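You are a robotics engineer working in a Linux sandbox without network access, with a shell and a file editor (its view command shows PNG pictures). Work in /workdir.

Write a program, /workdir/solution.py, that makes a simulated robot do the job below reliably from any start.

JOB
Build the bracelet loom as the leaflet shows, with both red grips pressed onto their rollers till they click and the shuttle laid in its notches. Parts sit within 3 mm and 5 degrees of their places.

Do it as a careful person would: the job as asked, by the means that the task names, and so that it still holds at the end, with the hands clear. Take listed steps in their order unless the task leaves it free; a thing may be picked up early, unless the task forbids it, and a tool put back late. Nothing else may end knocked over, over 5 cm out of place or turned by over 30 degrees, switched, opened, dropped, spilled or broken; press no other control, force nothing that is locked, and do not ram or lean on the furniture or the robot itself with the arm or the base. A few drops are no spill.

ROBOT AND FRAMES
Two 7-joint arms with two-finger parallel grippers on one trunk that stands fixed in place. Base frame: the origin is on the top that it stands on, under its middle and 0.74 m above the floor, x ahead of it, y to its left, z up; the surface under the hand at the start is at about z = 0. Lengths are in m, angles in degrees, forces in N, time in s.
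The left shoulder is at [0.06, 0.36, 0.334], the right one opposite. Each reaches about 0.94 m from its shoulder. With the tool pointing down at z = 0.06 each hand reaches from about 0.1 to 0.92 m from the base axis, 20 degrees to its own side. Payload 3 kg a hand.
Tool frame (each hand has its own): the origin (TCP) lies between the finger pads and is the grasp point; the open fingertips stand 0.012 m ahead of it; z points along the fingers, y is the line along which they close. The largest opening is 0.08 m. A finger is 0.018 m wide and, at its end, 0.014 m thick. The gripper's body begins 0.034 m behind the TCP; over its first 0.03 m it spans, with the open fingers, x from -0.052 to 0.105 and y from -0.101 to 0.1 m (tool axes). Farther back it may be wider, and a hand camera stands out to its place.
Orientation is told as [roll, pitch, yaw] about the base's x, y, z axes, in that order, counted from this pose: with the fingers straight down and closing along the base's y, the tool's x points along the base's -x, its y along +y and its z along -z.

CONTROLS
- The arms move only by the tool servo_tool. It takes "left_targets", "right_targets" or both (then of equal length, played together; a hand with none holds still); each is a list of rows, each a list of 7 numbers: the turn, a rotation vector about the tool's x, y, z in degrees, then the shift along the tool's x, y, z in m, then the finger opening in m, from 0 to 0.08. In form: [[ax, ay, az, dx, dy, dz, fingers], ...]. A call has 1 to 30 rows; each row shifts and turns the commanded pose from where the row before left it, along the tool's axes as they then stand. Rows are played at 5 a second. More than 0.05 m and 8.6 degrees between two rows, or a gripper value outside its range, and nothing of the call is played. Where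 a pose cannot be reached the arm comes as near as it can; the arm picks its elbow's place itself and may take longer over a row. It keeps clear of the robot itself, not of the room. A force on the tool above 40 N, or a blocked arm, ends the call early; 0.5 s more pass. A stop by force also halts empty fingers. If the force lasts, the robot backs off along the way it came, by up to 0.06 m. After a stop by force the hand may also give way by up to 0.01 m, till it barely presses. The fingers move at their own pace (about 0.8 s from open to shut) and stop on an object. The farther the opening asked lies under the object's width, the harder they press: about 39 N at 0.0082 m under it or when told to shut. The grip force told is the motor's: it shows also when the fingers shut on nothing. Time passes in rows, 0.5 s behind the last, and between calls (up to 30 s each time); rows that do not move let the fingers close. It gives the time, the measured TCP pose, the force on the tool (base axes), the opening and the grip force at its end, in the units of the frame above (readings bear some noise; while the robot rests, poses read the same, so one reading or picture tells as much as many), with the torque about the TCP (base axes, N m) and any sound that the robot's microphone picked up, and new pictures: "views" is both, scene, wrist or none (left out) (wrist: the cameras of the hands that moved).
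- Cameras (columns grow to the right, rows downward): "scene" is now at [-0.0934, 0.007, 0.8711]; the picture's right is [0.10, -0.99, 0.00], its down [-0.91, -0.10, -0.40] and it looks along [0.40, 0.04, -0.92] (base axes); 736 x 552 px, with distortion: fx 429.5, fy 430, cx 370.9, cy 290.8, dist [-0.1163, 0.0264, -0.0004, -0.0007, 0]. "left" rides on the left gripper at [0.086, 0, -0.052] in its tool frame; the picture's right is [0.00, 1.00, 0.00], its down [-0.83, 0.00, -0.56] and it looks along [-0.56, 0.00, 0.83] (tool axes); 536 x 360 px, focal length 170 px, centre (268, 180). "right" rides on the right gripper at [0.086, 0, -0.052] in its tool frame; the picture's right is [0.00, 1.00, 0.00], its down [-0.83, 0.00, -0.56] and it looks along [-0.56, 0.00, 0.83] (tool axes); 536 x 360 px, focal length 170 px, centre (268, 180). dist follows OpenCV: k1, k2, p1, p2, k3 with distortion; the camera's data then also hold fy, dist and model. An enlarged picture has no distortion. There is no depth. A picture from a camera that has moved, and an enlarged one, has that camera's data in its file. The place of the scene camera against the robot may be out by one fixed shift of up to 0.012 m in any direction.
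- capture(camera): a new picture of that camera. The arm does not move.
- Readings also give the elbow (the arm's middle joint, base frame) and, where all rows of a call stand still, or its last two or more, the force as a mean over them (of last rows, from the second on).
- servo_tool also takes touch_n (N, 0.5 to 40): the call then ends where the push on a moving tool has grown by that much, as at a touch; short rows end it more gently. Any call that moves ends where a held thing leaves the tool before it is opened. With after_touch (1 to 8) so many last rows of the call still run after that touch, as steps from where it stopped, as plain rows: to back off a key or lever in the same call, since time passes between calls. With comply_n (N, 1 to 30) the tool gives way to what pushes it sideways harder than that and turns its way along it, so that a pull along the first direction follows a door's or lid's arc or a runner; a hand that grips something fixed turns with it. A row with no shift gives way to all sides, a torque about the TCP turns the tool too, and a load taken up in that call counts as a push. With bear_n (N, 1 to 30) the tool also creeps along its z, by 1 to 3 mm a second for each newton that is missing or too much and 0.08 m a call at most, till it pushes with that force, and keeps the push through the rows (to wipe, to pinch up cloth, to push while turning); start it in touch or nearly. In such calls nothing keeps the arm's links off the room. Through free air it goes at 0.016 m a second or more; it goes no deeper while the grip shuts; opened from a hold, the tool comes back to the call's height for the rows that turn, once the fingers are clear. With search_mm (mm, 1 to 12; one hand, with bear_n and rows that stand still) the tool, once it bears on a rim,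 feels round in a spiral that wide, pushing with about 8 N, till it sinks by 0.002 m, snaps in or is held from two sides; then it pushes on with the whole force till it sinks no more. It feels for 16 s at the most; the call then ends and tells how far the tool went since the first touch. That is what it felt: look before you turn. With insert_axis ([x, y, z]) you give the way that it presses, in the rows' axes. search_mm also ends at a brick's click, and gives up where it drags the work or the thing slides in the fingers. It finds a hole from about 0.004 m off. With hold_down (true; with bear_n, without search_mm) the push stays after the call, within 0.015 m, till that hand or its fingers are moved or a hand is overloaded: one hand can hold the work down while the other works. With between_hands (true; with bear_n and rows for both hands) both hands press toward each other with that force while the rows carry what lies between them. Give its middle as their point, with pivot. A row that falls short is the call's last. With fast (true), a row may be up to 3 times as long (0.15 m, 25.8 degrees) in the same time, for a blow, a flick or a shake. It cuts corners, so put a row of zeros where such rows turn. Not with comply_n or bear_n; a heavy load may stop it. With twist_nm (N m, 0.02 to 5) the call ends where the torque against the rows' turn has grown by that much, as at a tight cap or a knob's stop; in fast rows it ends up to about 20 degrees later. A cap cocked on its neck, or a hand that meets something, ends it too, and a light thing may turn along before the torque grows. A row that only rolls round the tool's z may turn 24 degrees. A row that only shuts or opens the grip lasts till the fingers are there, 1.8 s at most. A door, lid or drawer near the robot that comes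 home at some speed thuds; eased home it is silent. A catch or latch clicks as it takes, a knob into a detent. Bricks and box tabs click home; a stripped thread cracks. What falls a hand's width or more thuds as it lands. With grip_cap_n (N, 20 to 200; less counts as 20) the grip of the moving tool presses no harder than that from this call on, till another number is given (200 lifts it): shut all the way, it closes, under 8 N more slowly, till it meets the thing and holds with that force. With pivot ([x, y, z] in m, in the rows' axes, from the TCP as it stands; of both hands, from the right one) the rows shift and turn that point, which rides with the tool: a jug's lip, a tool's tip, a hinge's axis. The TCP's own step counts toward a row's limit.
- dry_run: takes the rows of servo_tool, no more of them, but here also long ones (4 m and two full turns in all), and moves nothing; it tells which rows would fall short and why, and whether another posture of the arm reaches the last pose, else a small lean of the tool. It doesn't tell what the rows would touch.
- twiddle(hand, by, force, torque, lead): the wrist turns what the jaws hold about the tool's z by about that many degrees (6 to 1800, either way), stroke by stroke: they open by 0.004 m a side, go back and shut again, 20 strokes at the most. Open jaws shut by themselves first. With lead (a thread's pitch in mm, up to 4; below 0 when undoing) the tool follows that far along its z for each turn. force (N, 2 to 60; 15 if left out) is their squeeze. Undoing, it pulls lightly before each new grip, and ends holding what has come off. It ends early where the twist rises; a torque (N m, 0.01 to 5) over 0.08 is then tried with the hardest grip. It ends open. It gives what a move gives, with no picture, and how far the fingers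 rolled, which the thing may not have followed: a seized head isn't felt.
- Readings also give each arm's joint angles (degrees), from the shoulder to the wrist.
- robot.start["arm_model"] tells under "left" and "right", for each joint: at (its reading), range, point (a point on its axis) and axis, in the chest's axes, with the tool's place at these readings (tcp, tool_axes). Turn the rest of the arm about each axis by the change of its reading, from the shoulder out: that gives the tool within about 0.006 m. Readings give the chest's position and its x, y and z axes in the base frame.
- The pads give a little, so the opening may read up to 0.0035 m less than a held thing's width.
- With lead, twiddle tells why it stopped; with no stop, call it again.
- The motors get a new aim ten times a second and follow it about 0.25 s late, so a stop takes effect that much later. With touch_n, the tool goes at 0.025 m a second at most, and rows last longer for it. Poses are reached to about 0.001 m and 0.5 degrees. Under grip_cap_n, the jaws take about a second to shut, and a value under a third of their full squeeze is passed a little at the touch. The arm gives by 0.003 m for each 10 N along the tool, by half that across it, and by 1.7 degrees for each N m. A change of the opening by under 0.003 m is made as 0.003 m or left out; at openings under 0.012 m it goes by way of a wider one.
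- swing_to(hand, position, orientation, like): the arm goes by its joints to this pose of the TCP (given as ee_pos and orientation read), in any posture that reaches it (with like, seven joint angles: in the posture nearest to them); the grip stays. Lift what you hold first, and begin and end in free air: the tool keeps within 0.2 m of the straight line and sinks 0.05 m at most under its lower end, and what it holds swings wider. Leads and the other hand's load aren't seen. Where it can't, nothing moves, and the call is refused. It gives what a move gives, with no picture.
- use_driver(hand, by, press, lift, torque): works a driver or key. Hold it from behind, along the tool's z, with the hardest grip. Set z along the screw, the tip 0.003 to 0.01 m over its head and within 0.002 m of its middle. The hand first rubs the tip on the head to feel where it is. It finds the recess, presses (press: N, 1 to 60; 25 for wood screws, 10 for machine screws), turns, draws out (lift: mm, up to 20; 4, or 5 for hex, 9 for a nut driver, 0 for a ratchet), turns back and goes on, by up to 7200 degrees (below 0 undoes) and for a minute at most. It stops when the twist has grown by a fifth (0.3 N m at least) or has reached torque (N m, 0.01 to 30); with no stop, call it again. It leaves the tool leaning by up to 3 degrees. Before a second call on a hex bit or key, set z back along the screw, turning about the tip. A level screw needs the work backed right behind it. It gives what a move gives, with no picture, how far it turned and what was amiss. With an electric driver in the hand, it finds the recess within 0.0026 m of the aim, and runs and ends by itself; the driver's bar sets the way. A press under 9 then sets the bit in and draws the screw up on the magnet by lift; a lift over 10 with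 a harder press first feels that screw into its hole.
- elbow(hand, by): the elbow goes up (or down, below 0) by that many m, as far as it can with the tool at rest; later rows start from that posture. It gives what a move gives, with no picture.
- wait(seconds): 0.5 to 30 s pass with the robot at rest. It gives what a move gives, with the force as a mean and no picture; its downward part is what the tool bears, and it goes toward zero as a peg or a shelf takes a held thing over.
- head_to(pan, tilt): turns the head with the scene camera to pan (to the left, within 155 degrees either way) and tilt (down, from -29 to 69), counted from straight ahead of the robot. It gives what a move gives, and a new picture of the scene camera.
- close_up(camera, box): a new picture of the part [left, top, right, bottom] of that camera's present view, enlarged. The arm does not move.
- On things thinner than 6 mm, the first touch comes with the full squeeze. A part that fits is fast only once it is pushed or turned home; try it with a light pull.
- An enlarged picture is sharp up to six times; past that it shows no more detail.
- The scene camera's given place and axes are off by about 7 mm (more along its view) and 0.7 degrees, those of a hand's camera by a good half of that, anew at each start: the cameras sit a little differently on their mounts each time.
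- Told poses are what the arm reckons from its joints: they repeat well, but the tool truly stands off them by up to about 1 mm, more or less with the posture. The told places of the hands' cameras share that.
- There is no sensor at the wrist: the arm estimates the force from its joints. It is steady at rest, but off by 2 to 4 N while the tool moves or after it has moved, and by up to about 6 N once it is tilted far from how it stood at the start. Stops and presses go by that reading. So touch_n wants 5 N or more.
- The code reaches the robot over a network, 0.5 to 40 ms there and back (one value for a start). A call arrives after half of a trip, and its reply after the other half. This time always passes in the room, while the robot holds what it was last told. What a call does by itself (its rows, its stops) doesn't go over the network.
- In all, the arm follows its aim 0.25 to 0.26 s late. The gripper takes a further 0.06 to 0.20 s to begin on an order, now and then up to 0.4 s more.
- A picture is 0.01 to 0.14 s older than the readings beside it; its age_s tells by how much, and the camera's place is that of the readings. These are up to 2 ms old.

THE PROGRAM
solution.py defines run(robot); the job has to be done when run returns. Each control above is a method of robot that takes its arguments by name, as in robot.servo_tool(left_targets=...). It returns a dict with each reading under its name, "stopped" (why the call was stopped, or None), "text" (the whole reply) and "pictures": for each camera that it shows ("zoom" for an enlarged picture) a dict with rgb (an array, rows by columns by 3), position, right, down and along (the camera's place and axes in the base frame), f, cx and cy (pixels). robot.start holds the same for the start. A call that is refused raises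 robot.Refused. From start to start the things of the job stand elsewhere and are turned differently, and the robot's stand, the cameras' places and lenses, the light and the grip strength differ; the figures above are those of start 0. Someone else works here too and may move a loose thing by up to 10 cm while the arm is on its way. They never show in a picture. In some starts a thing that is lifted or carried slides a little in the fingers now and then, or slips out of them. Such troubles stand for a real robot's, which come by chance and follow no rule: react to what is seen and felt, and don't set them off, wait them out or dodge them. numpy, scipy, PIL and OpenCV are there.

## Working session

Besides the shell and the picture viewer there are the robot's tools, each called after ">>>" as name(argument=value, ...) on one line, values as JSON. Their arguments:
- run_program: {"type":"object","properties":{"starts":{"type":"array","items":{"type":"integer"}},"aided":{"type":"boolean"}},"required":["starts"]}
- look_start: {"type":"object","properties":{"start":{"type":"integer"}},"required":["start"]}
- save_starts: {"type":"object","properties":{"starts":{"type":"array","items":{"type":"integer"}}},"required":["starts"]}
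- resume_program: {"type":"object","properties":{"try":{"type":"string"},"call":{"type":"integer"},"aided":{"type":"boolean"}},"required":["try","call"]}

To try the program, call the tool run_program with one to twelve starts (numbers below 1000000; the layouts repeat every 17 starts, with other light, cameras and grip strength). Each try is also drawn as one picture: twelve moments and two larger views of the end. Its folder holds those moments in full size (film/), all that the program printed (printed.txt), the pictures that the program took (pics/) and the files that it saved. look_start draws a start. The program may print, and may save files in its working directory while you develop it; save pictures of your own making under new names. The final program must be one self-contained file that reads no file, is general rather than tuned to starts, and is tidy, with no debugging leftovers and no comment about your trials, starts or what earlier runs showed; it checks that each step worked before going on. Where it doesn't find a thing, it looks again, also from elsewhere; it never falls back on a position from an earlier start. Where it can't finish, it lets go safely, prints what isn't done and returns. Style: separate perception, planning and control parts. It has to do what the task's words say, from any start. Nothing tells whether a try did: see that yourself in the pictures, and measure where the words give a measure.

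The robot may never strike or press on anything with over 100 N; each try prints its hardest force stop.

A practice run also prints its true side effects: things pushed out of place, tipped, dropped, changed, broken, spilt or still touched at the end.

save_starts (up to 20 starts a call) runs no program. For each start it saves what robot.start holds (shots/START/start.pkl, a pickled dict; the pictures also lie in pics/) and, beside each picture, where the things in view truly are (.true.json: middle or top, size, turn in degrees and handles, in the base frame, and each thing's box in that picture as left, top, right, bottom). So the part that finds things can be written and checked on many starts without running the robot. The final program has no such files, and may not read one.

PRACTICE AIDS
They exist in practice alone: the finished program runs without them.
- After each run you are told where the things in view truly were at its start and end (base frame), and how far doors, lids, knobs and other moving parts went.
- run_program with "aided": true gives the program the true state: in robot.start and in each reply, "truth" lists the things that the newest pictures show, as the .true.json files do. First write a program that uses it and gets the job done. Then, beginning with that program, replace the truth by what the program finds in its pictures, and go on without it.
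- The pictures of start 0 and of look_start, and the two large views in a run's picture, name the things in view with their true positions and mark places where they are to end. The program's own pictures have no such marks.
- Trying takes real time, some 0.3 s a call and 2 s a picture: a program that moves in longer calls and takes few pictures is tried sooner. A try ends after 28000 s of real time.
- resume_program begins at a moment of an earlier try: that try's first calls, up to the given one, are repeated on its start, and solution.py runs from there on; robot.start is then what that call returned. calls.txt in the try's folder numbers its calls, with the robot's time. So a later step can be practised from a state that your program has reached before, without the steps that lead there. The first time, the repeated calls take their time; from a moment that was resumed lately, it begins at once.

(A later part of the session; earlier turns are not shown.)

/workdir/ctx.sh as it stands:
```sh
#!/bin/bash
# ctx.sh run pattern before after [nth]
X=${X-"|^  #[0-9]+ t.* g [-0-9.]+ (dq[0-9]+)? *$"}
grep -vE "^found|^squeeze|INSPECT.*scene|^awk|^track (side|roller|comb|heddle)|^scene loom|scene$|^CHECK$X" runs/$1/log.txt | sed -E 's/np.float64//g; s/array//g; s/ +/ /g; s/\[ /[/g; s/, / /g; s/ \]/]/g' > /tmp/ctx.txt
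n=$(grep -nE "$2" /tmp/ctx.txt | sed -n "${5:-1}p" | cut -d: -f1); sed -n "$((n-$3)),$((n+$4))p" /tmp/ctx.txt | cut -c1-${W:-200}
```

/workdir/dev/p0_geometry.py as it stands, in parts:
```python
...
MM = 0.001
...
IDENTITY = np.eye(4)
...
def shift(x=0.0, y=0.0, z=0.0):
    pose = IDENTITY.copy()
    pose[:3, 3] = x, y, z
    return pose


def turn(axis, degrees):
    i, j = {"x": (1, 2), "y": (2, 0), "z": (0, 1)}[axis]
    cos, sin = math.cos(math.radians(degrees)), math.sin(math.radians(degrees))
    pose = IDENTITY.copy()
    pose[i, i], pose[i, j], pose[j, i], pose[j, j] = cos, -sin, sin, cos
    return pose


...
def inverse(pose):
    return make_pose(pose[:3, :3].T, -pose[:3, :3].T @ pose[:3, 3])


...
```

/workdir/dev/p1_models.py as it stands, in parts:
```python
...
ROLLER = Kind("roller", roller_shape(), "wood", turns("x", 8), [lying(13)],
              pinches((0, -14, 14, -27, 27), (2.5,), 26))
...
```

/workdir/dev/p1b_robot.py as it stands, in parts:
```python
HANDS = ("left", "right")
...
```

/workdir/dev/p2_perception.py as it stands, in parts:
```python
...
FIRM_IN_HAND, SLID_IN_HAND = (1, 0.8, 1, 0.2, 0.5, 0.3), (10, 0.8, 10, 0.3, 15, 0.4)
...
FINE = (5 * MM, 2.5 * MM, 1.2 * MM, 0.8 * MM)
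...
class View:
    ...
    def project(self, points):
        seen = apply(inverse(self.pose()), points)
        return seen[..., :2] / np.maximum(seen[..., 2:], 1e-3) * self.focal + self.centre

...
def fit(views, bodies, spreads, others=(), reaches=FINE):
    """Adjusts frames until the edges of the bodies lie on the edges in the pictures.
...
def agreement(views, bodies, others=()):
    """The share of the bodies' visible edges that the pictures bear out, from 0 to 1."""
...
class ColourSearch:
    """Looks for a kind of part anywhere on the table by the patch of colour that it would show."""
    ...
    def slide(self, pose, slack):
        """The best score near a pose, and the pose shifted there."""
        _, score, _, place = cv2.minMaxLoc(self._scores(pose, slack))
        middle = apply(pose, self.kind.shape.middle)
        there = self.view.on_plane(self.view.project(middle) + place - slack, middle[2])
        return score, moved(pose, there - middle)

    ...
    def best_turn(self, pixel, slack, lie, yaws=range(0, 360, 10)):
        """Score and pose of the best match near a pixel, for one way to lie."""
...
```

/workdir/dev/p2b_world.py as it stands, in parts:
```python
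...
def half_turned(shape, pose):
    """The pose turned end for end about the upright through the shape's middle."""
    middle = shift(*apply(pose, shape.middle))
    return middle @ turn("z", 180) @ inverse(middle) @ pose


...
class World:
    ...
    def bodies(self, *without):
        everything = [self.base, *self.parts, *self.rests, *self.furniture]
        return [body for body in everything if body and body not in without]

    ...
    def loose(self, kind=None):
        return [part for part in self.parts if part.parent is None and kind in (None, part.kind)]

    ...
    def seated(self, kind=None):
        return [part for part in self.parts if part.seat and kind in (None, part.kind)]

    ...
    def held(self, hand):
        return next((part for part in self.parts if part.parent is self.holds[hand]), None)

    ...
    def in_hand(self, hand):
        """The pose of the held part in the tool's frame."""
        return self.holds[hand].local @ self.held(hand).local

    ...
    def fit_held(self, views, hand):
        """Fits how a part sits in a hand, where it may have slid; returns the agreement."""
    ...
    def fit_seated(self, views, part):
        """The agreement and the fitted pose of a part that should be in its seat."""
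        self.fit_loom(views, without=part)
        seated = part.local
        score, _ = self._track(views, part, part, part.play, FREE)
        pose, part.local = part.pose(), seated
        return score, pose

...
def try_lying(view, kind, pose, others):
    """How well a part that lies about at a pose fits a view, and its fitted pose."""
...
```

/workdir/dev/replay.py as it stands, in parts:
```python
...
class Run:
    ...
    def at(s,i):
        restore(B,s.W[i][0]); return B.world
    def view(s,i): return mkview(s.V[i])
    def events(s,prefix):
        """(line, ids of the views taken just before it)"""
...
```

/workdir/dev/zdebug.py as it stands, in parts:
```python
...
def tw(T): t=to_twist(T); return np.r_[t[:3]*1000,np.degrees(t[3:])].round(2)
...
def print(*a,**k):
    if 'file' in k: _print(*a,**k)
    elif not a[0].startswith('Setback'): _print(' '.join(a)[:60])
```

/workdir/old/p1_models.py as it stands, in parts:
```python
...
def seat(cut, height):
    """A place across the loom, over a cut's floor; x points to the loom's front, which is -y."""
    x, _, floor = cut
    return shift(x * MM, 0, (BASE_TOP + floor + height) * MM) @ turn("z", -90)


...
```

```bash
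cd /workdir && cat dev/replay.py dev/zdebug.py dev/offline.py; grep -nE "view|^found" runs/045_start123/log.txt | head -70 | cut -c1-90 | tr '\n' '|'
```

```text
exec(open('/workdir/dev/offline.py').read())
def log(*a): pass
def load_worlds(run):
    out={}
    with open(run+'/worlds.pkl','rb') as f:
        while True:
            try: i,s,t=pickle.load(f)
            except EOFError: break
            out[i]=(s,t)
    return out
class Run:
    def __init__(s,name):
        s.name=name; s.path='/workdir/runs/'+name; s.V=load_views(s.path); s.W=load_worlds(s.path); s.lines=open(s.path+'/log.txt').read().split('\n')
    def at(s,i):
        restore(B,s.W[i][0]); return B.world
    def view(s,i): return mkview(s.V[i])
    def events(s,prefix):
        """(line, ids of the views taken just before it)"""
        ids=[]; fresh=True
        for l in s.lines:
            w=l.split()
            if len(w)>2 and w[0][0]=="#" and w[1]!="view" and "INSPECT" in prefix: continue
            if len(w)>2 and w[1]=='view':
                ids=[int(w[2])] if fresh else ids+[int(w[2])]; fresh=False
            else:
                if l.startswith(prefix) and not fresh: yield l,ids
                fresh=True
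B=Builder(Fake())


# ---- dev only ----
import pickle as _pk, time as _time, traceback as _tb
from PIL import Image as _Image
np.set_printoptions(suppress=True,linewidth=250,precision=3)
_LOG=open('log.txt','w'); _T0=_time.time(); _N=[0,0]; _B=[]
def log(*a): print(*a,file=_LOG,flush=True)
def tw(T): t=to_twist(T); return np.r_[t[:3]*1000,np.degrees(t[3:])].round(2)
_call0=Rig._call
def _call(self,control,**k):
    _N[0]+=1
    try: r=_call0(self,control,**k)
    except Setback as e: log(f'  #{_N[0]}',control,'REFUSED',e); raise
    h=k.get('hand') or ('left' if 'left_targets' in k else 'right' if 'right_targets' in k else None)
    o={a:b for a,b in k.items() if not a.endswith('targets') and a not in('hand','position','orientation','like')}
    extra={a:b for a,b in r.items() if not a.startswith(('stopped','left_','right_','chest','head ','left joints','right joints')) and a not in('stopped','text','time_s','pictures','truth','taken')}
    if h and 'left_ee_pos' in r:
        log(f'  #{_N[0]} t{r["time_s"]}',control,h,len(k.get(h+'_targets',[])),o or '',r[h+'_ee_pos'],r[h+'_orientation'],'F',r[h+'_force'],'M',r[h+'_ft_torque'],'g',r[h+'_finger_gap'],'dq%.0f'%np.abs(self.joints(h)-k['like']).max() if 'like' in k else '','STOP '+r['stopped'].replace('; the commanded pose now lies on the row\'s line, as far along as the tool got','').replace('the force on the tool changed by as much as was asked','touch') if r['stopped'] else '',extra or '')
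    elif extra and control!='close_up': log(f'  #{_N[0]}',control,extra)
    if r.get('truth'): self.truth=r['truth']
    return r
Rig._call=_call
_view0=View.__init__
def _view(self,picture,camera,mount,cast,state):
    _view0(self,picture,camera,mount,cast,state); _N[1]+=1; self.id=_N[1]; self.camera=camera
    p=dict(picture); p['rgb']=cv2.imencode('.jpg',p['rgb'],[cv2.IMWRITE_JPEG_QUALITY,97,cv2.IMWRITE_JPEG_SAMPLING_FACTOR,cv2.IMWRITE_JPEG_SAMPLING_FACTOR_444])[1]
    with open('views.pkl','ab') as f: _pk.dump((self.id,p,camera,mount.local,cast,vars(state)),f)
    b=_B[0]
    with open('worlds.pkl','ab') as f: _pk.dump((self.id,snapshot(b) if b.world.base else None,getattr(b.rig,'truth',None)),f)
    log(f'  #{_N[0]} view',self.id,camera)
View.__init__=_view
def overlay(view,bodies,others=(),s=1.5,reach=0.001):
    im=cv2.resize(view.image.clip(0,255).astype('u1'),None,fx=s,fy=s,interpolation=cv2.INTER_CUBIC)
    for e in visible_edges([view],bodies,others):
        e.scan(reach); o,sc=e.match(np.zeros(len(e.points)))
        for p,c,r in zip(e.pixels,sc,e.rim):
            cv2.circle(im,tuple((((p+.5)*s-.5)*4).round().astype(int).tolist()),2,((0,255,0) if r else (0,255,255)) if c>(.25 if r else .12) else (255,0,0) if r else (255,128,0),-1,cv2.LINE_AA,2)
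    return im
def show(views,bodies,world):
    for v in views: _Image.fromarray(overlay(v,bodies,world.bodies())).save(f'o{v.id:03d}.jpg',quality=90)
def snapshot(b):
    w=b.world; name=lambda p: None if p.parent is None else 'base' if p.parent is w.base else p.parent.parent
    d=dict(base=w.base.local,site=b.site and vars(b.site),snags=w.snags,widths=w.widths,parts=[(p.kind.name,p.local,name(p),p.seat and p.seat.name,p.clicked) for p in w.parts],rests=[(r.shape is SIDE.rest,r.local) for r in w.rests],leaf=w.furniture[0].local,
      holds={h:f.local for h,f in w.holds.items()},mounts={c:m.local for c,m in b.eyes.mounts.items()},casts=b.eyes.casts,aims=b.rig.aims,fa=b.rig.finger_aims,
      pics={c:dict(p,rgb=np.broadcast_to(np.uint8(0),p['rgb'].shape[:2]+(0,))) for c,p in b.eyes.pictures.items()},n=_N[0])
    return d
def checkpoint(b):
    _pk.dump(snapshot(b),open(f'ck{_N[0]}.pkl','wb')); log('CHECKPOINT',_N[0],'cpu',round(_time.process_time()))
def restore(b,d):
    w=b.world; K={k.name:k for k,_ in KIT}; w.base=Body(BASE.shape,d['base']); w.furniture=[Body(LEAFLET.shape,d['leaf'])]
    w.parts=[Part(K[k],T,None if p is None else w.base if p=='base' else w.holds[p]) for k,T,p,*_ in d['parts']]
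    for p,r in zip(w.parts,d['parts']): p.seat=next((s for s in SEATS if s.name==r[3]),None); p.clicked=r[4]
    b.has_bearings=True; b.site=d['site'] and Site(**d['site']); w.snags=d.get('snags',[]); w.widths=d['widths']
    w.rests=[Body(SIDE.rest if s else COMB.rest,T) for s,T in d['rests']]
    for h in HANDS: w.holds[h].local=d['holds'][h]
    b.eyes.mounts={c:Correction() for c in d['mounts']}
    for c in d['mounts']: b.eyes.mounts[c].local=d['mounts'][c]
    b.eyes.casts=d['casts']; b.eyes.pictures=d['pics']; b.rig.aims=d['aims']; b.rig.finger_aims=d['fa']; _N[0]=d['n']
#END
def true_miss(rig,kind,pose):
    m=apply(pose,kind.shape.middle); c=[(np.array(t['centre'])-m,t) for t in getattr(rig,'truth',None) or [] if t['name'].split()[-1]==kind.name]
    if not c: return 'no truth'
    d,t=min(c,key=lambda x:np.linalg.norm(x[0])); return f"TRUEMISS {(d*1000).round(1)} z{t['centre'][2]} tilt{t['tilt']}"
_look0=Lookout.__init__
def _look(self,rig,arms,world):
    if 'CK' in globals(): self.rig,self.arms,self.world=rig,arms,world
    else: _look0(self,rig,arms,world)
Lookout.__init__=_look
_init0=Builder.__init__
def _init(self,robot):
    _B[:]=[self]; _init0(self,robot)
    if 'CK' in globals():
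        restore(self,CKS[min(CKS,key=lambda t:abs(t-robot.start['time_s']))]); r=self.arms.rise; self.arms.rise=lambda h,z,**k: z<.3 and r(h,z,**k)
Builder.__init__=_init
_print=print
def print(*a,**k):
    if 'file' in k: _print(*a,**k)
    elif not a[0].startswith('Setback'): _print(' '.join(a)[:60])
exec(open('/workdir/dev/common.py').read())
def log(*a): print(*a)
def show(*a): pass
_N=[0,0]
_s=open('/workdir/dev/zdebug.py').read(); exec(_s[_s.index('def restore'):_s.index('#END')] if '#END' in _s else _s[_s.index('def restore'):])
class Fake:
    def __init__(s): s.start=pickle.load(open('/workdir/shots/0/start.pkl','rb'))
def builder(ck,**joints):
    b=Builder(Fake()); restore(b,pickle.load(open(ck,'rb')))
    for h in HANDS: setq(b,h,joints.get(h,PARKED))
    return b
def setq(b,h,q):
    T=joint_frames(h,q)[-1]; r=b.rig.reading
    r[h+'_joint angles']=list(q); r[h+'_ee_pos']=T[:3,3]; r[h+'_orientation']=Rotation.from_matrix((T@FINGERS_DOWN)[:3,:3]).as_euler('xyz',degrees=True)
5:  #5 view 1 scene|7:  #8 view 2 left|9:  #11 view 3 left|11:  #14 view 4 left|14:  #18 view 5 right|16:  #21 view 6 right|18:  #24 view 7 right|20:  #26 view 8 scene|22:  #27 view 9 scene|23:  #28 view 10 scene|24:  #29 view 11 scene|25:found shuttle 0.62 [159.24  74.31   8.6    0.     0.    61.79]|26:  #30 view 12 scene|27:found side 0.94 [343.25 205.89  18.    -0.    -0.   -90.17]|28:  #31 view 13 scene|29:found side 0.96 [408.13 205.46  18.    -0.    -0.   -90.16]|30:  #32 view 14 scene|31:found roller 0.94 [ 385.16 -420.76   13.      0.      0.    174.79]|32:  #33 view 15 scene|33:found roller 0.94 [ 313.1  -508.9    13.      0.      0.    147.03]|34:  #34 view 16 scene|35:found grip 0.83 [397.99 -85.43   7.   -17.13  88.81  17.13]|36:  #35 view 17 scene|37:found grip 0.84 [ 239.37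 -291.95    7.    -17.62   88.74   17.62]|38:  #36 view 18 scene|39:found comb 0.89 [ 328.92 -312.52    6.      0.      0.     83.32]|40:  #37 view 19 scene|41:found comb 0.88 [ 378.57 -318.31    6.      0.      0.     83.33]|42:  #38 view 20 scene|43:found heddle 0.95 [ 433.56 -324.71    6.      0.      0.     83.31]|45:  #41 view 21 left|46:  #42 view 22 left|50:  #46 view 23 right|51:  #47 view 24 right|54:  #49 view 25 scene|55:  #50 view 26 scene|56:  #51 view 27 scene|58:  #52 view 28 scene|59:  #53 view 29 scene|60:found shuttle 0.62 [159.19  72.05   8.6    0.     0.    62.03]|61:  #54 view 30 scene|62:found side 0.95 [341.67 203.91  18.     0.     0.   -89.96]|63:  #55 view 31 scene|64:found side 0.96 [406.48 203.85  18.     0.     0.   -89.95]|65:  #56 view 32 scene|66:found roller 0.94 [ 386.37 -419.38   13.      0.      0.    174.87]|67:  #57 view 33 scene|68:found roller 0.81 [ 314.69 -507.02   13.      0.      0.    -32.77]|69:  #58 view 34 scene|70:found grip 0.82 [397.78 -85.69   7.   -17.13  88.81  17.13]|71:  #59 view 35 scene|72:found grip 0.83 [ 240.39 -291.5     7.    -17.7    88.73   17.7 ]|73:  #60 view 36 scene|74:found comb 0.89 [ 329.83 -311.85    6.      0.      0.     83.53]|75:  #61 view 37 scene|76:found comb 0.9 [ 379.28 -317.44    6.      0.      0.     83.54]|77:  #62 view 38 scene|78:found heddle 0.95 [ 434.01 -323.7     6.      0.      0.     83.46]|79:  #63 view 39 scene|82:  #64 view 40 scene|94:  #69 view 41 left|97:  #71 view 42 left|106:  #79 view 43 left|111:  #83 view 44 left|120:  #90 view 45 scene|123:  #91 view 46 scene|133:  #95 view 47 left|136:  #97 view 48 left|145:  #105 view 49 left|151:  #110 view 50 left|
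```

```bash
cd /workdir && cat > /tmp/t1.py <<'E'
exec(open('/workdir/dev/replay.py').read())
R=Run('045_start123')
w=R.at(33); v=R.view(33); kind=ROLLER
others=w.bodies(*w.rests)
place=np.array([.3135,-.506,.013])
search,scale,pixel=ColourSearch(v,kind,others),v.scale(place),v.project(place)
hits=[search.best_turn(pixel,int(.012*scale)+2,lie) for lie in kind.lies]
print(scale,[(s,tw(p)) for s,p in hits])
p=hits[0][1]; q=search.slide(half_turned(kind.shape,p),int(.02*scale))
print(q[0],tw(q[1]))
for pose in (p,q[1]):
    s,r=try_lying(v,kind,pose,others); print(s,tw(r))
cv2.imwrite('/tmp/a.png',v.image[...,::-1])
E
python /tmp/t1.py
```

```text
2250.9594764353283 [(0.8405503630638123, array([ 315.2 , -507.63,   13.  ,    0.  ,    0.  ,  -34.  ]))]
0.8368898630142212 [ 315.47 -507.61   13.      0.      0.    146.  ]
0.5338698140546386 [ 314.41 -507.62   13.      0.      0.    -31.48]
0.935147948000166 [ 314.71 -506.98   13.      0.      0.    147.14][ WARN:0@1.684] global loadsave.cpp:1063 imwrite_ Unsupported depth image for selected encoder is fallbacked to CV_8U.
```

View /tmp/a.png

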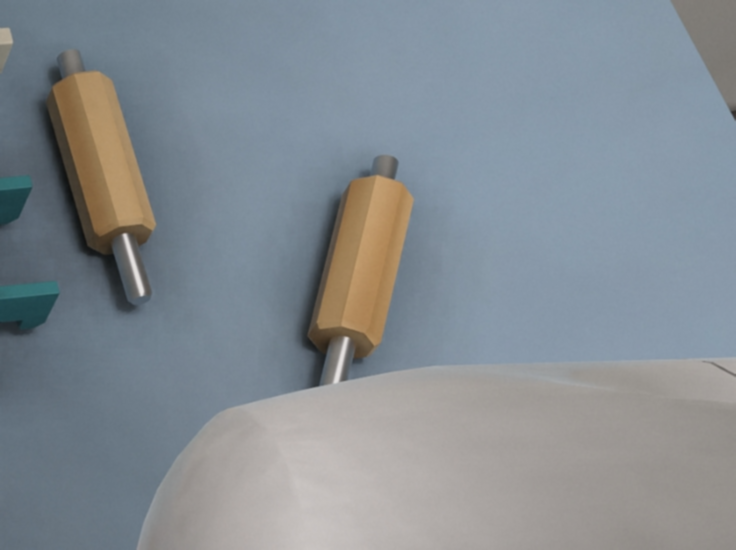

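```bash
cd /workdir && cat > dev/t_rev.py <<'E'
import sys,glob,os
exec(open('/workdir/dev/replay.py').read())
REV={'roller':turn('z',180),'side':turn('z',180),'grip':shift(x=-7*MM)@turn('z',180)}
res={}
for path in sorted(sum((glob.glob(f'/workdir/runs/{a}*') for a in sys.argv[1:]),[])):
    R=Run(os.path.basename(path))
    for l,ids in R.events('confirm'):
        k=l.split()[1]
        if k not in REV or float(l.split()[2])<0.45: continue
        w=R.at(ids[-1]); v=R.view(ids[-1])
        c=[p for p in w.loose() if p.kind.name==k]
        part=min(c,key=lambda p:np.linalg.norm(v.project(p.local[:3,3])-v.size/2))
        s,p=try_lying(v,part.kind,part.local,w.bodies(part))
        s2,_=try_lying(v,part.kind,p@REV[k],w.bodies(part))
        res.setdefault(('confirm',k),[]).append((round(s-s2,2),round(s,2),R.name,ids[-1]))
    for l,ids in R.events('track'):
        k=l.split()[1]
        if k not in REV or len(ids)!=1: continue
        w=R.at(ids[-1]); v=R.view(ids[-1]); h=[h for h in HANDS if w.held(h)]
        if not h: continue
        h=h[0]; part=w.held(h); s=w.fit_held([v],h)
        part.local=w.in_hand(h)@REV[k]; w.holds[h].local=IDENTITY
        fit([v],[part],{w.holds[h]:FIRM_IN_HAND},w.bodies(),FINE); s2=agreement([v],[part],w.bodies())
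        res.setdefault(('held',k),[]).append((round(s-s2,2),round(s,2),R.name,ids[-1]))
    for i,l in enumerate(R.lines):
        if l.startswith('INSPECT') and l.split()[2] in REV and R.lines[i-2].startswith('loom'):
            ids=[int(x.split()[2]) for x in R.lines[i-5:i] if ' view ' in x]; k=l.split()[2]
            w=R.at(ids[-1]); vs=[R.view(j) for j in ids]
            part=next(p for p in w.seated() if p.seat.name==' '.join(l.split()[1:3]))
            s,p=w.fit_seated(vs,part); part.local=inverse(w.base.local)@p@REV[k]
            fit(vs,[part],{part:part.play},w.bodies(),FINE); s2=agreement(vs,[part],w.bodies())
            res.setdefault(('seated',k),[]).append((round(s-s2,2),round(s,2),R.name,ids[-1]))
for key,r in sorted(res.items()):
    r.sort(); d=np.array([x[0] for x in r])
    print(key,len(r),'pct',np.percentile(d,(10,50,90)).round(2),[(float(a),float(b),c[-3:],e) for a,b,c,e in r[:7]])
E
(time python dev/t_rev.py 045 > /tmp/r45.txt) 2>&1 | grep real & python dev/t_rev.py 044 > /tmp/r44.txt; wait; cat /tmp/r45.txt /tmp/r44.txt
```

```text
real	1m8.657s
('confirm', 'grip') 73 pct [0.15 0.3  0.49] [(0.08, 0.69, '131', 44), (0.11, 0.5, '123', 240), (0.11, 0.74, '129', 96), (0.12, 0.73, '123', 172), (0.13, 0.71, '123', 173), (0.13, 0.75, '131', 43), (0.14, 0.8, '134', 93)]
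('confirm', 'roller') 47 pct [0.02 0.08 0.11] [(-0.12, 0.77, '123', 107), (-0.11, 0.78, '123', 108), (-0.09, 0.75, '123', 113), (-0.08, 0.8, '123', 114), (0.01, 0.83, '131', 92), (0.02, 0.82, '123', 94), (0.02, 0.83, '132', 70)]
('confirm', 'side') 43 pct [0.01 0.02 0.08] [(-0.01, 0.96, '133', 48), (0.0, 0.96, '132', 57), (0.0, 0.96, '135', 42), (0.01, 0.95, '128', 22), (0.01, 0.95, '131', 62), (0.01, 0.96, '129', 42), (0.01, 0.98, '128', 47)]
('held', 'grip') 49 pct [0.22 0.32 0.54] [(0.07, 0.72, '133', 101), (0.14, 0.77, '123', 43), (0.18, 0.79, '133', 111), (0.21, 0.88, '123', 44), (0.22, 0.73, '128', 44), (0.22, 0.76, '123', 147), (0.25, 0.9, '133', 112)]
('held', 'roller') 22 pct [-0.04  0.07  0.1 ] [(-0.12, 0.82, '123', 109), (-0.05, 0.78, '123', 115), (-0.04, 0.74, '123', 110), (-0.02, 0.83, '133', 75), (0.02, 0.87, '131', 93), (0.05, 0.89, '129', 85), (0.05, 0.89, '131', 94)]
('held', 'side') 18 pct [0.05 0.15 0.18] [(0.05, 0.92, '133', 49), (0.05, 0.93, '134', 56), (0.05, 0.94, '129', 56), (0.06, 0.93, '132', 58), (0.09, 0.87, '123', 49), (0.09, 0.97, '128', 49), (0.12, 0.91, '132', 45)]
('seated', 'grip') 21 pct [0.07 0.19 0.31] [(-0.06, 0.5, '123', 233), (-0.01, 0.7, '129', 108), (0.07, 0.16, '123', 268), (0.07, 0.19, '123', 190), (0.07, 0.68, '123', 138), (0.07, 0.73, '134', 105), (0.16, 0.76, '132', 132)]
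('seated', 'roller') 18 pct [0.01 0.08 0.13] [(-0.1, 0.76, '123', 123), (-0.0, 0.85, '128', 99), (0.02, 0.89, '133', 83), (0.05, 0.85, '129', 80), (0.05, 0.87, '123', 104), (0.06, 0.89, '132', 79), (0.07, 0.87, '131', 88)]
('seated', 'side') 18 pct [0.05 0.07 0.08] [(-0.0, 0.87, '123', 57), (0.04, 0.94, '133', 70), (0.06, 0.92, '131', 72), (0.06, 0.94, '134', 64), (0.06, 0.95, '135', 64), (0.07, 0.93, '131', 59), (0.07, 0.94, '123', 70)]
('confirm', 'grip') 46 pct [0.2  0.28 0.42] [(0.11, 0.75, '124', 114), (0.12, 0.74, '122', 114), (0.13, 0.75, '126', 95), (0.15, 0.78, '126', 122), (0.19, 0.79, '120', 99), (0.2, 0.75, '122', 115), (0.2, 0.79, '124', 115)]
('confirm', 'roller') 46 pct [0.02 0.06 0.11] [(0.01, 0.81, '127', 88), (0.01, 0.82, '119', 77), (0.02, 0.82, '123', 106), (0.02, 0.83, '126', 23), (0.02, 0.86, '126', 70), (0.03, 0.79, '119', 89), (0.03, 0.82, '122', 81)]
('confirm', 'side') 46 pct [0.02 0.02 0.11] [(0.01, 0.96, '120', 41), (0.01, 0.97, '122', 42), (0.01, 0.97, '126', 44), (0.01, 0.98, '121', 42), (0.02, 0.96, '124', 41), (0.02, 0.96, '125', 50), (0.02, 0.96, '125', 64)]
('held', 'grip') 36 pct [0.16 0.33 0.38] [(0.14, 0.6, '126', 118), (0.14, 0.81, '119', 104), (0.14, 0.83, '120', 128), (0.16, 0.77, '124', 95), (0.16, 0.84, '121', 95), (0.18, 0.58, '123', 79), (0.18, 0.86, '120', 129)]
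('held', 'roller') 25 pct [-0.01  0.07  0.11] [(-0.03, 0.88, '125', 81), (-0.01, 0.85, '126', 71), (-0.01, 0.86, '127', 71), (-0.01, 0.87, '122', 69), (0.0, 0.72, '123', 126), (0.02, 0.9, '124', 69), (0.02, 0.91, '120', 69)]
('held', 'side') 18 pct [0.09 0.12 0.18] [(0.06, 0.93, '120', 56), (0.09, 0.86, '123', 52), (0.09, 0.93, '122', 43), (0.1, 0.98, '121', 43), (0.11, 0.94, '125', 65), (0.11, 0.96, '122', 56), (0.12, 0.92, '124', 56)]
('seated', 'grip') 16 pct [0.1  0.22 0.29] [(0.03, 0.58, '124', 126), (0.09, 0.8, '120', 117), (0.12, 0.72, '125', 145), (0.18, 0.83, '122', 105), (0.19, 0.81, '122', 126), (0.19, 0.83, '124', 105), (0.21, 0.87, '127', 134)]
('seated', 'roller') 18 pct [0.04 0.07 0.13] [(0.04, 0.87, '125', 109), (0.04, 0.88, '120', 96), (0.04, 0.9, '124', 77), (0.05, 0.9, '122', 90), (0.05, 0.92, '126', 92), (0.06, 0.87, '122', 77), (0.06, 0.91, '121', 77)]
('seated', 'side') 18 pct [0.05 0.07 0.09] [(0.03, 0.86, '123', 60), (0.05, 0.95, '125', 73), (0.05, 0.96, '126', 66), (0.06, 0.86, '127', 53), (0.06, 0.96, '120', 64), (0.06, 0.96, '122', 64), (0.07, 0.94, '121', 51)]
```

```bash
cd /workdir && X="" W=210 ./ctx.sh 045_start128 "===== shuttle" 1 48 1
```

```text
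scene seats 0.93 0.91 0.72 0.87 0.79 0.72 0.9 0.94 0.76
===== shuttle right 10.8 lean 15
 #543 t771.9 servo_tool right 2 [0.4188 -0.4364 0.4136] [-0.1 0.2 32.9] F [-1.3 -1.9 1.6] M [0.36 0.0 0.02] g 0.0445 
 #544 t772.8 servo_tool right 2 [0.4188 -0.4364 0.4136] [-0.1 0.2 32.9] F [-1.3 -1.9 1.6] M [0.35 0.01 0.03] g 0.0445 
 #545 t775.6 swing_to right 0 [0.2394 0.0434 0.1935] [4.4 16.5 -148.6] F [1.2 -0.6 3.2] M [0.27 0.16 0.1] g 0.0445 dq2 
 #546 t777.3 swing_to right 0 [0.1346 0.1781 0.0884] [0.2 14.7 -103.5] F [1.2 -1.1 -0.3] M [0.2 0.06 0.13] g 0.0445 dq2 
 #548 view 183 right
confirm shuttle 0.91 [0.35 0.81 0. 0. 0. -0.22]
 #549 t779.7 servo_tool right 4 [0.1337 0.1784 0.0531] [0.1 14.8 -103.5] F [0.3 -2.5 2.2] M [0.34 -0.1 0.29] g 0.0445 
 #550 view 184 right
confirm shuttle 0.0 [-0.2 0.01 0. 0. 0. -0.34]
identified 0.07 [-26.27 26.69 -0. 0. 0. -80.79]
SETBACK the shuttle is not where it was 
 #552 t785.8 servo_tool right 4 {'touch_n': 14} [0.1335 0.1784 0.16] [0.1 14.9 -103.5] F [0.8 -3.8 -1.0] M [0.58 -0.04 0.07] g 0.0445 
 #553 t789.0 swing_to right 0 [0.3706 -0.2641 0.4023] [-4.8 7.9 74.0] F [-1.3 -1.9 1.8] M [0.25 0.07 0.1] g 0.0445 dq1 
 #554 t790.2 swing_to right 0 [0.4184 -0.4367 0.4134] [0.1 -0.1 33.0] F [-0.7 0.4 1.4] M [0.0 0.03 0.07] g 0.0445 dq1 
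scene seats 0.95 0.9 0.7 0.87 0.78 0.69 0.9 0.95 0.78
locate shuttle free 0.74 flat 0.68 0.0036
HUNTED shuttle 0 0.74 [80.43 204.6 8.6 0. 0. 77.92] [0.073 0.197 0.03] TRUEMISS [-0.4 -0.6 0.4] z0.009 tilt0
===== drag shuttle right 3.1 [74. -67. 0.]
 #558 t822.9 servo_tool right 2 [0.4185 -0.4367 0.4135] [-0.1 0.0 32.9] F [-0.1 -0.1 0.8] M [-0.03 0.07 -0.01] g 0.0 
 #559 t826.0 swing_to right 0 [0.3354 -0.1179 0.4091] [10.2 -0.1 13.7] F [-0.9 -1.8 1.0] M [0.32 -0.26 0.05] g 0.0 dq0 
 #560 t828.5 swing_to right 0 [0.0789 0.1764 0.1032] [0.0 24.8 -29.8] F [-1.6 -2.8 2.6] M [0.22 -0.47 0.16] g 0.0 dq1 
 #561 t829.5 servo_tool right 2 [0.0796 0.1762 0.0529] [-0.3 25.1 -30.0] F [-1.1 -1.6 2.6] M [0.06 -0.29 0.21] g 0.0 
 #562 t832.8 servo_tool right 16 {'touch_n': 7} [0.0789 0.1765 0.0313] [-0.3 25.1 -30.0] F [-1.0 -3.0 3.6] M [0.17 -0.34 0.11] g 0.0 STOP stopped in row 14 (right hand): touch 
 #563 t836.9 servo_tool right 26 {'bear_n': 7 'insert_axis': [-0.4241994227453901 0.0047415254784843874 0.9055563856981049] 'touch_n': 21} [0.1242 0.1364 0.0147] [-0.1 25.2 -29.6] F [-4.1 -2.9 1.7] M [0.18 -0.5
 #564 t838.4 servo_tool right 5 [0.1231 0.1371 0.0851] [0.0 25.2 -29.6] F [-1.4 -2.5 2.4] M [0.33 -0.33 -0.11] g 0.0 
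 #565 t840.4 swing_to right 0 [0.2315 0.0177 0.1908] [11.2 18.3 -11.0] F [-1.0 -2.3 1.7] M [0.22 -0.23 0.08] g 0.0 dq3 
 #566 t843.1 swing_to right 0 [0.4183 -0.4368 0.4133] [0.1 -0.2 33.0] F [-0.4 -0.2 2.1] M [0.01 -0.08 0.09] g 0.0 dq1 
scene seats 0.94 0.9 0.72 0.87 0.8 0.73 0.91 0.95 0.77
locate shuttle free 0.80 flat 0.69 0.0059
HUNTED shuttle 0 0.8 [80.47 203.29 10.56 -11.96 -9.16 76.52] [0.074 0.196 0.03] TRUEMISS [0.5 -0.3 -1.6] z0.009 tilt0
===== drag shuttle right 3.3 [73. -68. 0.]
 #570 t875.8 swing_to right 0 [0.3695 -0.2266 0.4726] [4.3 -2.3 24.1] F [0.4 -1.8 0.9] M [0.17 -0.05 0.14] g 0.0 dq1 
 #571 t878.6 swing_to right 0 [0.0787 0.1757 0.1077] [0.1 24.7 -29.8] F [-1.1 -2.2 0.8] M [0.42 -0.26 -0.01] g 0.0 dq1 
 #572 t879.5 servo_tool right 2 [0.0789 0.175 0.0574] [0.1 24.8 -29.7] F [-3.4 -2.4 2.5] M [0.18 -0.59 0.23] g 0.0 
 #573 t883.2 servo_tool right 17 {'touch_n': 7} [0.079 0.1756 0.0314] [0.1 24.7 -29.7] F [-0.8 -3.6 4.6] M [0.21 -0.53 -0.03] g 0.0 STOP stopped in row 16 (right hand): touch 
 #574 t888.1 servo_tool right 25 {'bear_n': 7 'insert_axis': [-0.41786707380107657 -0.0015856450928879579 0.9085067937899884] 'touch_n': 21} [0.1365 0.122 0.015] [0.3 24.9 -29.6] F [-1.1 -2.4 2.1] M [0.22 -0.46
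 #575 t889.6 servo_tool right 5 [0.1357 0.1216 0.0847] [0.3 24.9 -29.5] F [-4.3 -1.5 1.0] M [0.11 -0.63 0.01] g 0.0 
 #576 t891.5 swing_to right 0 [0.2422 0.0075 0.1901] [11.2 18.3 -11.3] F [-1.8 -2.8 2.1] M [0.22 -0.42 -0.01] g 0.0 dq0 
 #577 t894.3 swing_to right 0 [0.4184 -0.4366 0.4136] [0.1 -0.2 32.8] F [-0.5 -1.5 1.9] M [0.15 0.04 -0.08] g 0.0 dq1 
scene seats 0.93 0.9 0.71 0.87 0.8 0.71 0.9 0.95 0.78
locate shuttle free 0.81 flat 0.71 0.0047
HUNTED shuttle 0 0.81 [80.84 203.69 8.6 -0. -0. -101.9] [0.074 0.196 0.03] TRUEMISS [0.2 -0.7 0.4] z0.009 tilt0
===== drag shuttle right 3.2 [74. -67. 0.]
 #581 t927.6 swing_to right 0 [0.335 -0.1186 0.4089] [10.5 0.2 13.6] F [-0.4 -1.2 -0.7] M [0.37 -0.17 0.08] g 0.0 dq0 
 #582 t930.0 swing_to right 0 [0.0797 0.1752 0.1038] [0.1 24.9 -30.0] F [-1.9 -2.6 1.8] M [0.26 -0.38 0.11] g 0.0 dq0 
 #583 t931.1 servo_tool right 2 [0.0799 0.1751 0.0531] [0.1 24.9 -29.9] F [-0.2 -2.9 2.9] M [0.35 -0.28 0.15] g 0.0 
 #584 t934.6 servo_tool right 17 {'touch_n': 7} [0.0803 0.1752 0.0309] [0.1 24.9 -29.9] F [-1.0 -3.5 2.2] M [0.29 -0.22 0.01] g 0.0 STOP stopped in row 15 (right hand): touch 
 #585 t938.4 servo_tool right 25 {'bear_n': 7 'insert_axis': [-0.42103581336749085 -0.0015830896472611433 0.907042632784779] 'touch_n': 21} [0.122 0.1382 0.0149] [0.2 25.0 -29.7] F [-1.2 -3.5 1.6] M [0.31 -0.45
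```

```bash
cd /workdir && sed -n 1,400p dev/p3_planning.py
```

```text
# ======================================================================================
# Planning
# ======================================================================================

# The posture in which an arm is out of the way and out of the scene camera's view of the table,
# and a higher one in which it lets the other arm pass underneath.
PARKED = np.array([-12.0, -35.0, 0.0, 140.0, 0.0, 75.0, -45.0])
RAISED = np.array([-12.0, -35.0, 0.0, 100.0, 0.0, 115.0, -45.0])
# The height over its work from which a hand comes down, and its gap to a thing it is to push.
HOVER, STAND_OFF = 0.07, 6 * MM
# The clearance beyond which more is no gain, and those that gripper and arm keep when they swing.
AMPLE, ROOMY = 0.03, np.array([0.028, 0.02])
# Plans are compared by a cost that is about 1 for an easy move.
REGRASP_COST, HOPELESS, DEAD_END_COST, IMPOSSIBLE = 3, 8, 15, 1000
# Where both arms have the most room, and how far to the side a part may be put down.
CLEARING = np.array([0.42, 0.0])
BOTH_HANDS_BREADTH, ONE_HAND_BREADTH = 0.44, 0.54
# The costs of sliding the loom, by the length of the slide.
SLIDE_COSTS = {0.042: 4, 0.075: 24}
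# In a handover: the gap between the hands, the spare opening, and the stroke of either hand.
SHARING_GAP, HANDOVER_SPARE, HANDOVER_STROKE = 0.008, 0.02, 0.06
MEETING_PLACES = ((0.33, 0, 0.17), (0.26, 0, 0.2), (0.33, 0, 0.26))
RANDOM = np.random.default_rng(0)


class Setback(Exception):
    """A step did not work; it may work after another look."""


class Snag(Setback):
    """A step did not work because of where a hand went; another way may do better."""


class Obstacles:
    """Posed shapes to keep clear of; clearances from them are only counted up to a limit."""

    def __init__(self, solids):
        self.solids = solids
        self.inverses = np.reshape([inverse(pose) for _, pose in solids], (-1, 4, 4))
        self.lows = np.reshape([shape.low for shape, _ in solids], (-1, 3))
        self.highs = np.reshape([shape.high for shape, _ in solids], (-1, 3))

    def _local(self, points):
        """Each point in the frame of each obstacle."""
        turned = points @ self.inverses[:, :3, :3].reshape(-1, 3).T
        return turned.reshape(len(points), -1, 3) + self.inverses[:, :3, 3]

    def ball_gap(self, centres, radii):
        local = self._local(centres)
        outside = np.maximum(np.maximum(local - self.highs, self.lows - local), 0)
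        rough = np.sqrt(dot(outside, outside)) - radii[:, None]
        return min((np.maximum(rough[:, k], self.solids[k][0].distance(local[:, k]) - radii).min()
                    for k in np.flatnonzero(rough.min(axis=0) < AMPLE)), default=AMPLE)

    def gap(self, solids, least=AMPLE):
        for shape, pose in solids:
            corners = self._local(apply(pose, shape.corners))
            rough = np.maximum(corners.min(axis=0) - self.highs, self.lows - corners.max(axis=0))
            for k in np.flatnonzero(rough.max(axis=1) < least):
                obstacle, relative = self.solids[k][0], self.inverses[k] @ pose
                least = obstacle.nearest(apply(relative, shape.probes), least)
                least = shape.nearest(apply(inverse(relative), obstacle.probes), least)
                if least < 0:
                    return least
        return least


def gap(solids, others):
    return Obstacles(others).gap(solids)


def lowest(solids):
    return min(apply(pose, shape.corners)[:, 2].min() for shape, pose in solids)


def lean(tool):
    """The angle between the fingers and straight down."""
    return math.degrees(math.atan2(math.hypot(*tool[:2, 2]), -tool[2, 2]))


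def hand_solids(tool):
    return [(PALM, tool), (CAMERA_BODY, tool)]


def gripper_solids(tool, opening, load=()):
    """The gripper at a pose, with a load that is posed in the tool's frame."""
    carried = [(shape, tool @ pose) for shape, pose in load]
    return hand_solids(tool) + finger_solids(tool, opening) + carried


def cheapest(plans):
    return min(filter(None, plans), key=lambda plan: plan.cost, default=None)


def shortest_route(costs, is_clear, verdicts):
    """The cheapest chain of clear links from node 0 to node 1; links are tested when needed."""
    for (a, b), clear in verdicts.items():
        costs[a, b] = costs[b, a] = costs[a, b] if clear else np.inf
    for _ in range(1500):
        lengths, before = dijkstra(costs, indices=1, return_predecessors=True)
        if np.isinf(lengths[0]):
            break
        route = [0]
        while route[-1] != 1:
            route.append(before[route[-1]])
        for a, b in itertools.pairwise(route):
            verdicts[a, b] = verdicts.get((a, b)) or is_clear(a, b)
            if not verdicts[a, b]:
                costs[a, b] = costs[b, a] = np.inf
                break
        else:
            return route
    return None


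def discomfort(joints):
    """A cost for postures that are near a joint's end, twisted, stretched or folded up."""
    room = np.minimum(joints - JOINT_LOW, JOINT_HIGH - joints)
    wanted_room = np.array([30, 25, 30, 10, 30, 15, 30])
    cramped = 3 * ramp(room, wanted_room, 0) ** 2 + IMPOSSIBLE * (room < 2.5)
    twisted = (joints / np.array([110, 130, 110, np.inf, 130, np.inf, np.inf])) ** 2
    elbow = joints[..., 3]
    stretched = 3 * ramp(elbow, 65, 30) ** 2 + IMPOSSIBLE * (elbow < 36)
    folded = 3 * ramp(elbow - 9 * ramp(abs(joints[..., 2]), 60, 10), 160, 168)
    return (cramped + twisted).sum(axis=-1) + stretched + folded


def usable_postures(hand, tool):
    options = postures(hand, tool)
    return options[discomfort(options) < IMPOSSIBLE]


def nearest_of(options, joints):
    """Of some postures the one that is nearest to another, unless all are far from it."""
    options = options[np.abs(options - joints).max(axis=1) < 45]
    return options[np.linalg.norm(options - joints, axis=1).argmin()] if len(options) else None


def nearest_posture(hand, tool, joints):
    return nearest_of(usable_postures(hand, tool), joints)


def look_pose(target, yaw, tilt, distance):
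    """A tool pose whose camera sees the target a little above the fingers."""
    tool = turn("z", yaw) @ FINGERS_DOWN @ turn("y", tilt)
    return moved(tool, target - apply(tool @ HAND_CAMERA, distance * np.array([0, -0.15, 0.99])))


@dataclass
class Lane:
    """The way up from a tool pose: at a slant, and veering off once it is clear of the table."""
    slant: np.ndarray
    veer: np.ndarray

    def above(self, tool, height):
        return moved(tool, height * (UP + self.slant) + ramp(height, 0.015, HOVER) * self.veer)


@dataclass
class Station:
    """A tool pose to work at, and the posture above it from which it is reached."""
    tool: np.ndarray
    lane: Lane
    joints: np.ndarray
    hover_joints: np.ndarray
    opening: float
    cost: float


class Room:
    """What an arm has to keep clear of: things on the table, wall, trunk and the other arm."""

    def __init__(self, hand, things, other_joints=PARKED, other_opening=WIDEST, snags=()):
        self.hand, self.things = hand, things
        self.snags = [tool for snagged, tool in snags if snagged == hand]
        self.other_balls = arm_balls(OTHER[hand], other_joints)
        other_gripper = gripper_solids(tool_at(OTHER[hand], other_joints), other_opening)
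        fixtures = [(TRUNK, IDENTITY), (WALL, IDENTITY), *other_gripper]
        self.on_table, self.fixtures = Obstacles(things), Obstacles(fixtures + BERTHS)
        self.everything = Obstacles(things + fixtures)
        self._stations = {}

    def gripper_gap(self, tool, opening, load=()):
        """Clearance of the gripper and its load from the table and the things on it."""
        solids = gripper_solids(tool, opening, load)
        height = lowest(solids)
        return height if height < 0 else min(height, self.on_table.gap(solids))

    def links_gap(self, balls):
        """Clearance of the links, given as their balls, from everything."""
        radii, links, sizes = BALL_RADII[:, None], balls[ELBOW_BALLS], BALL_RADII[ELBOW_BALLS]
        return min((cdist(balls, balls) - radii - BALL_RADII)[WRIST_BALLS, STAND_BALLS].min(),
                   (cdist(balls, self.other_balls) - radii - OTHER_RADII).min(),
                   (links[:, 2] - sizes).min(), self.everything.ball_gap(links, sizes))

    def _posture_gap(self, joints, gripper):
        balls, before_wrist = arm_balls(self.hand, joints), slice(WRIST_BALLS.start - 1)
        centres = np.vstack([balls[before_wrist], self.other_balls])
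        radii = np.concatenate([BALL_RADII[before_wrist], OTHER_RADII])
        return min(gripper.ball_gap(centres, radii), self.links_gap(balls))

    def arm_gap(self, joints, opening, load=()):
        """Clearance of the links from everything, and of the gripper from robot and wall."""
        solids = gripper_solids(tool_at(self.hand, joints), opening, load)
        return min(self.fixtures.gap(solids), self._posture_gap(joints, Obstacles(solids)))

    def clear_postures(self, options, solids, margin, tries=8):
        """Those postures that keep a margin with the gripper at one place, the easiest first."""
        costs, gripper = discomfort(options), Obstacles(solids)
        fixed_gap = self.fixtures.gap(solids) if len(options) else 0
        for _ in range(tries if fixed_gap >= margin else 0):
            if np.isinf(costs.min()):
                return
            joints = options[costs.argmin()]
            costs[np.abs(options - joints).max(axis=1) < 20] = np.inf
            clearance = min(fixed_gap, self._posture_gap(joints, gripper))
            if clearance >= margin:
                yield joints, clearance

    def free_posture(self, tool):
        """A posture with ample room for an empty hand at a pose, or None."""
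        options = usable_postures(self.hand, tool)
        if not len(options) or self.gripper_gap(tool, WIDEST) < 0.02:
            return None
        return next(self.clear_postures(options, gripper_solids(tool, WIDEST), 0.02), [None])[0]

    def station(self, tool, width, entry=(0, 0, 0)):
        """A way to take or leave a thing of some width at a tool pose, or None.

        The tool comes down to the pose shifted by entry, and goes on from there. Open fingers come
        down along their pads, and from farther out where the arm cannot fold up enough.
        """
        key = (*(tool[:3].ravel() * 2000).round(), width, *entry)
        if key not in self._stations:
            closing = tool[:3, 1] * bool(width)
            outward = (tool[:3, 3] - SHOULDERS[self.hand]) * LEVEL
            slant = closing * LEVEL * closing[2] / (closing[2] ** 2 - 1)
            found = self._find_station(tool, width, entry, Lane(slant, 0 * outward))
            if not found and tool[2, 3] < 0.025 and np.linalg.norm(outward) < 0.24:
                found = self._find_station(tool, width, entry, Lane(slant, 0.05 * unit(outward)))
            self._stations[key] = found
        return self._stations[key]

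    def _find_station(self, tool, width, entry, lane):
        height = lowest(gripper_solids(tool, width or 0))
        options = usable_postures(self.hand, tool) if height > 1.5 * MM else ()
        if not len(options) or self.wariness(tool) > HOPELESS:
            return None
        shares = (0, 0.3, 0.6, 1) if any(entry) else (0.3, 0.6, 1)
        way = [tool] + [lane.above(moved(tool, entry), HOVER * share) for share in shares]
        body_gap = self.on_table.gap([solid for pose in way for solid in hand_solids(pose)], 8 * MM)
        if body_gap < 2 * MM:
            return None
        for spare, margin in ((22, 4), (14, 3), (9, 2), (6, 0.5)):
            opening = min(WIDEST, width + spare * MM) if width else 0
            fingers = [solid for pose in way for solid in finger_solids(pose, opening)]
            if lowest(fingers[:2]) > 1.5 * MM and self.on_table.gap(fingers, 5 * MM) >= margin * MM:
                break
        else:
            return None
        tight = ramp(spare, 22, 0) + ramp(body_gap, 8 * MM, 0) + ramp(height, 3.5 * MM, 2 * MM)
        stations, above = [], functools.cache(lambda: usable_postures(self.hand, way[-1]))
        solids = gripper_solids(tool, opening)
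        for joints, clearance in self.clear_postures(options, solids, 8 * MM):
            hover = nearest_of(above(), joints)
            clearance = 0 if hover is None else min(clearance, self.arm_gap(hover, opening))
            if clearance >= 8 * MM:
                cost = (discomfort(joints) + discomfort(hover)) / 2 + self.wariness(tool)
                cost += tight + 4 * ramp(clearance, AMPLE, 8 * MM) ** 2
                stations.append(Station(tool, lane, joints, hover, opening, cost))
            if clearance > 0.024:
                break
        return cheapest(stations)

    def wariness(self, tool):
        """A cost for going where the hand has got stuck before."""
        return sum(ramp(distance, 0.06, 0.02) * (1 + 2 * ramp(angle, 30, 0))
                   for distance, angle in (separation(tool, snag) for snag in self.snags))

    def path(self, start, goal, opening, load, effort):
        """Postures to swing through, ending with the goal, such that nothing is touched; or None.

        An effort of 1 tries the straight way only, 2 also plain detours, 3 also random ones.
        """
        def clearances(joints):
            tool = tool_at(self.hand, joints)
            return np.r_[self.gripper_gap(tool, opening, load), self.arm_gap(joints, opening, load)]

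        def is_clear(a, b):
            steps = np.linspace(stops[a], stops[b], int(np.abs(stops[b] - stops[a]).max() / 2) + 3)
            needed = np.minimum(needs.get(a, ROOMY), needs.get(b, ROOMY))
            if any((clearances(step) < needed).any() for step in RANDOM.permutation(steps[1:-1])):
                return False
            places = np.array([tool_at(self.hand, joints)[:3, 3] for joints in steps])
            bulge = np.linalg.norm(places - np.linspace(places[0], places[-1], len(steps)), axis=1)
            return bulge.max() < 0.14 and places[:, 2].min() > places[[0, -1], 2].min() - 0.03

        stops, verdicts = [start, goal], {}
        needs = {end: np.minimum(ROOMY, clearances(stops[end]) - 4 * MM) for end in (0, 1)}
        scattered = (centre + RANDOM.normal(0, spread, 7)
                     for centre in (start, goal, (start + goal) / 2)
                     for spread in np.linspace(5, 35, 80))
        for stopovers in ((), self._stopovers(start, goal), scattered)[:effort]:
            stops += [joints for joints in stopovers
                      if discomfort(joints) < 8 and (clearances(joints) >= ROOMY).all()]
            places = [tool_at(self.hand, joints)[:3, 3] for joints in stops]
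            route = shortest_route(0.7 + cdist(stops, stops) / 100 + cdist(places, places) / 0.2,
                                   is_clear, verdicts)
            if route:
                return [stops[index] for index in route[1:]]
        return None

    def can_reach(self, joints):
        """True if the parked arm has a plain way to a posture."""
        return self.path(PARKED, joints, WIDEST, (), 2) is not None

    def _stopovers(self, start, goal):
        """Postures above and beside the straight ways between start, goal and parking."""
        yield PARKED
        for a, b, count in ((start, goal, 6), (start, PARKED, 3), (goal, PARKED, 3)):
            ends = [tool_at(self.hand, joints)[:3, 3] for joints in (a, b)]
            for joints, place in zip(np.linspace(a, b, count), np.linspace(*ends, count)):
                tool = make_pose(tool_at(self.hand, joints)[:3, :3], place)
                inward = unit(np.r_[CLEARING - place[:2], 0])
                for up, aside in ((0.04, 0), (0.1, 0), (0.04, 0.05), (0.12, 0.09)):
                    stop = nearest_posture(self.hand, moved(tool, up * UP + aside * inward), joints)
                    if stop is not None:
                        yield stop


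def plan_looks(room, target, asides, distance=0.25):
    """Postures from which a camera sees a target from different sides, each shifted by an aside."""
    chosen = []
    for aside in asides:
        options = []
        for yaw, tilt in itertools.product(range(-180, 180, 30), (0, 20)):
            joints = room.free_posture(look_pose(target, yaw, tilt, distance) @ shift(y=aside))
            if joints is not None:
                apart = np.array([(yaw - other + 180) % 360 - 180 for other, _ in chosen])
                alike = 3 * ramp(abs(apart), 100, 0).sum()
                options.append((discomfort(joints) + tilt / 40 + alike, yaw, joints))
        options.sort(key=lambda option: option[0])
        in_reach = ((yaw, joints) for _, yaw, joints in options if room.can_reach(joints))
        chosen += itertools.islice(in_reach, 1)
    return sorted((joints for _, joints in chosen), key=lambda joints: joints[6])


def plan_watch(rooms, points, worker):
    """A posture from which a camera sees points past the working tool and across it, or None."""
    options, target = [], points.mean(axis=0)
    for yaw, tilt, distance in itertools.product(range(-180, 180, 15), (-35, -20, -5), (0.3, 0.36)):
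        tool = look_pose(target, yaw, tilt, distance)
        eye = (tool @ HAND_CAMERA)[:3, 3]
        hidden = np.any([shape.hides(apply(inverse(pose), eye), apply(inverse(pose), points))
                         for shape, pose in hand_solids(worker) + rooms[0].things], axis=0)
        crosswise = abs(unit(target - eye) @ worker[:3, 1])
        options.append((10 * distance + 8 * hidden.mean() - 4 * crosswise, tool))
    for _, tool in sorted(options, key=lambda option: option[0]):
        joints = rooms[0].free_posture(tool)
        if (joints is not None and all(room.arm_gap(joints, WIDEST) > 0.02 for room in rooms)
                and Room(rooms[0].hand, rooms[0].things).can_reach(joints)):
            return joints
    return None


@dataclass
class Hold:
    """How a hand holds a part at a station."""
    hand: str
    grasp: Pinch
    station: Station
    cost: float


def is_workable(tool):
    return lean(tool) < 62 and abs(tool[2, 1]) < 0.75


def lean_cost(tool):
    return (lean(tool) / 30) ** 2 + 4 * tool[2, 1] ** 2


@functools.cache
def grasps_of(kind):
    """Every pinch of a kind at every tilt at which the hand stays clear of the part itself."""
    found = {}
    for pinch, quarter, tilt, flip, back in itertools.product(
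            kind.pinches, turns("y", 4), kind.tilts, turns("z", 2), kind.stand_backs):
        grasp = pinch.pose @ quarter @ turn("y", tilt) @ flip @ shift(z=-back * MM)
        if gap(hand_solids(grasp), [(kind.shape, IDENTITY)]) > 6 * MM:
            for twin in kind.twins:
                key = tuple((twin @ grasp * 2000).round().ravel())
                found.setdefault(key, Pinch(twin @ grasp, pinch.width, pinch.cost + back / 10))
    return list(found.values())


def rooms_among(things, snags=()):
    return {hand: Room(hand, things, snags=snags) for hand in HANDS}
```

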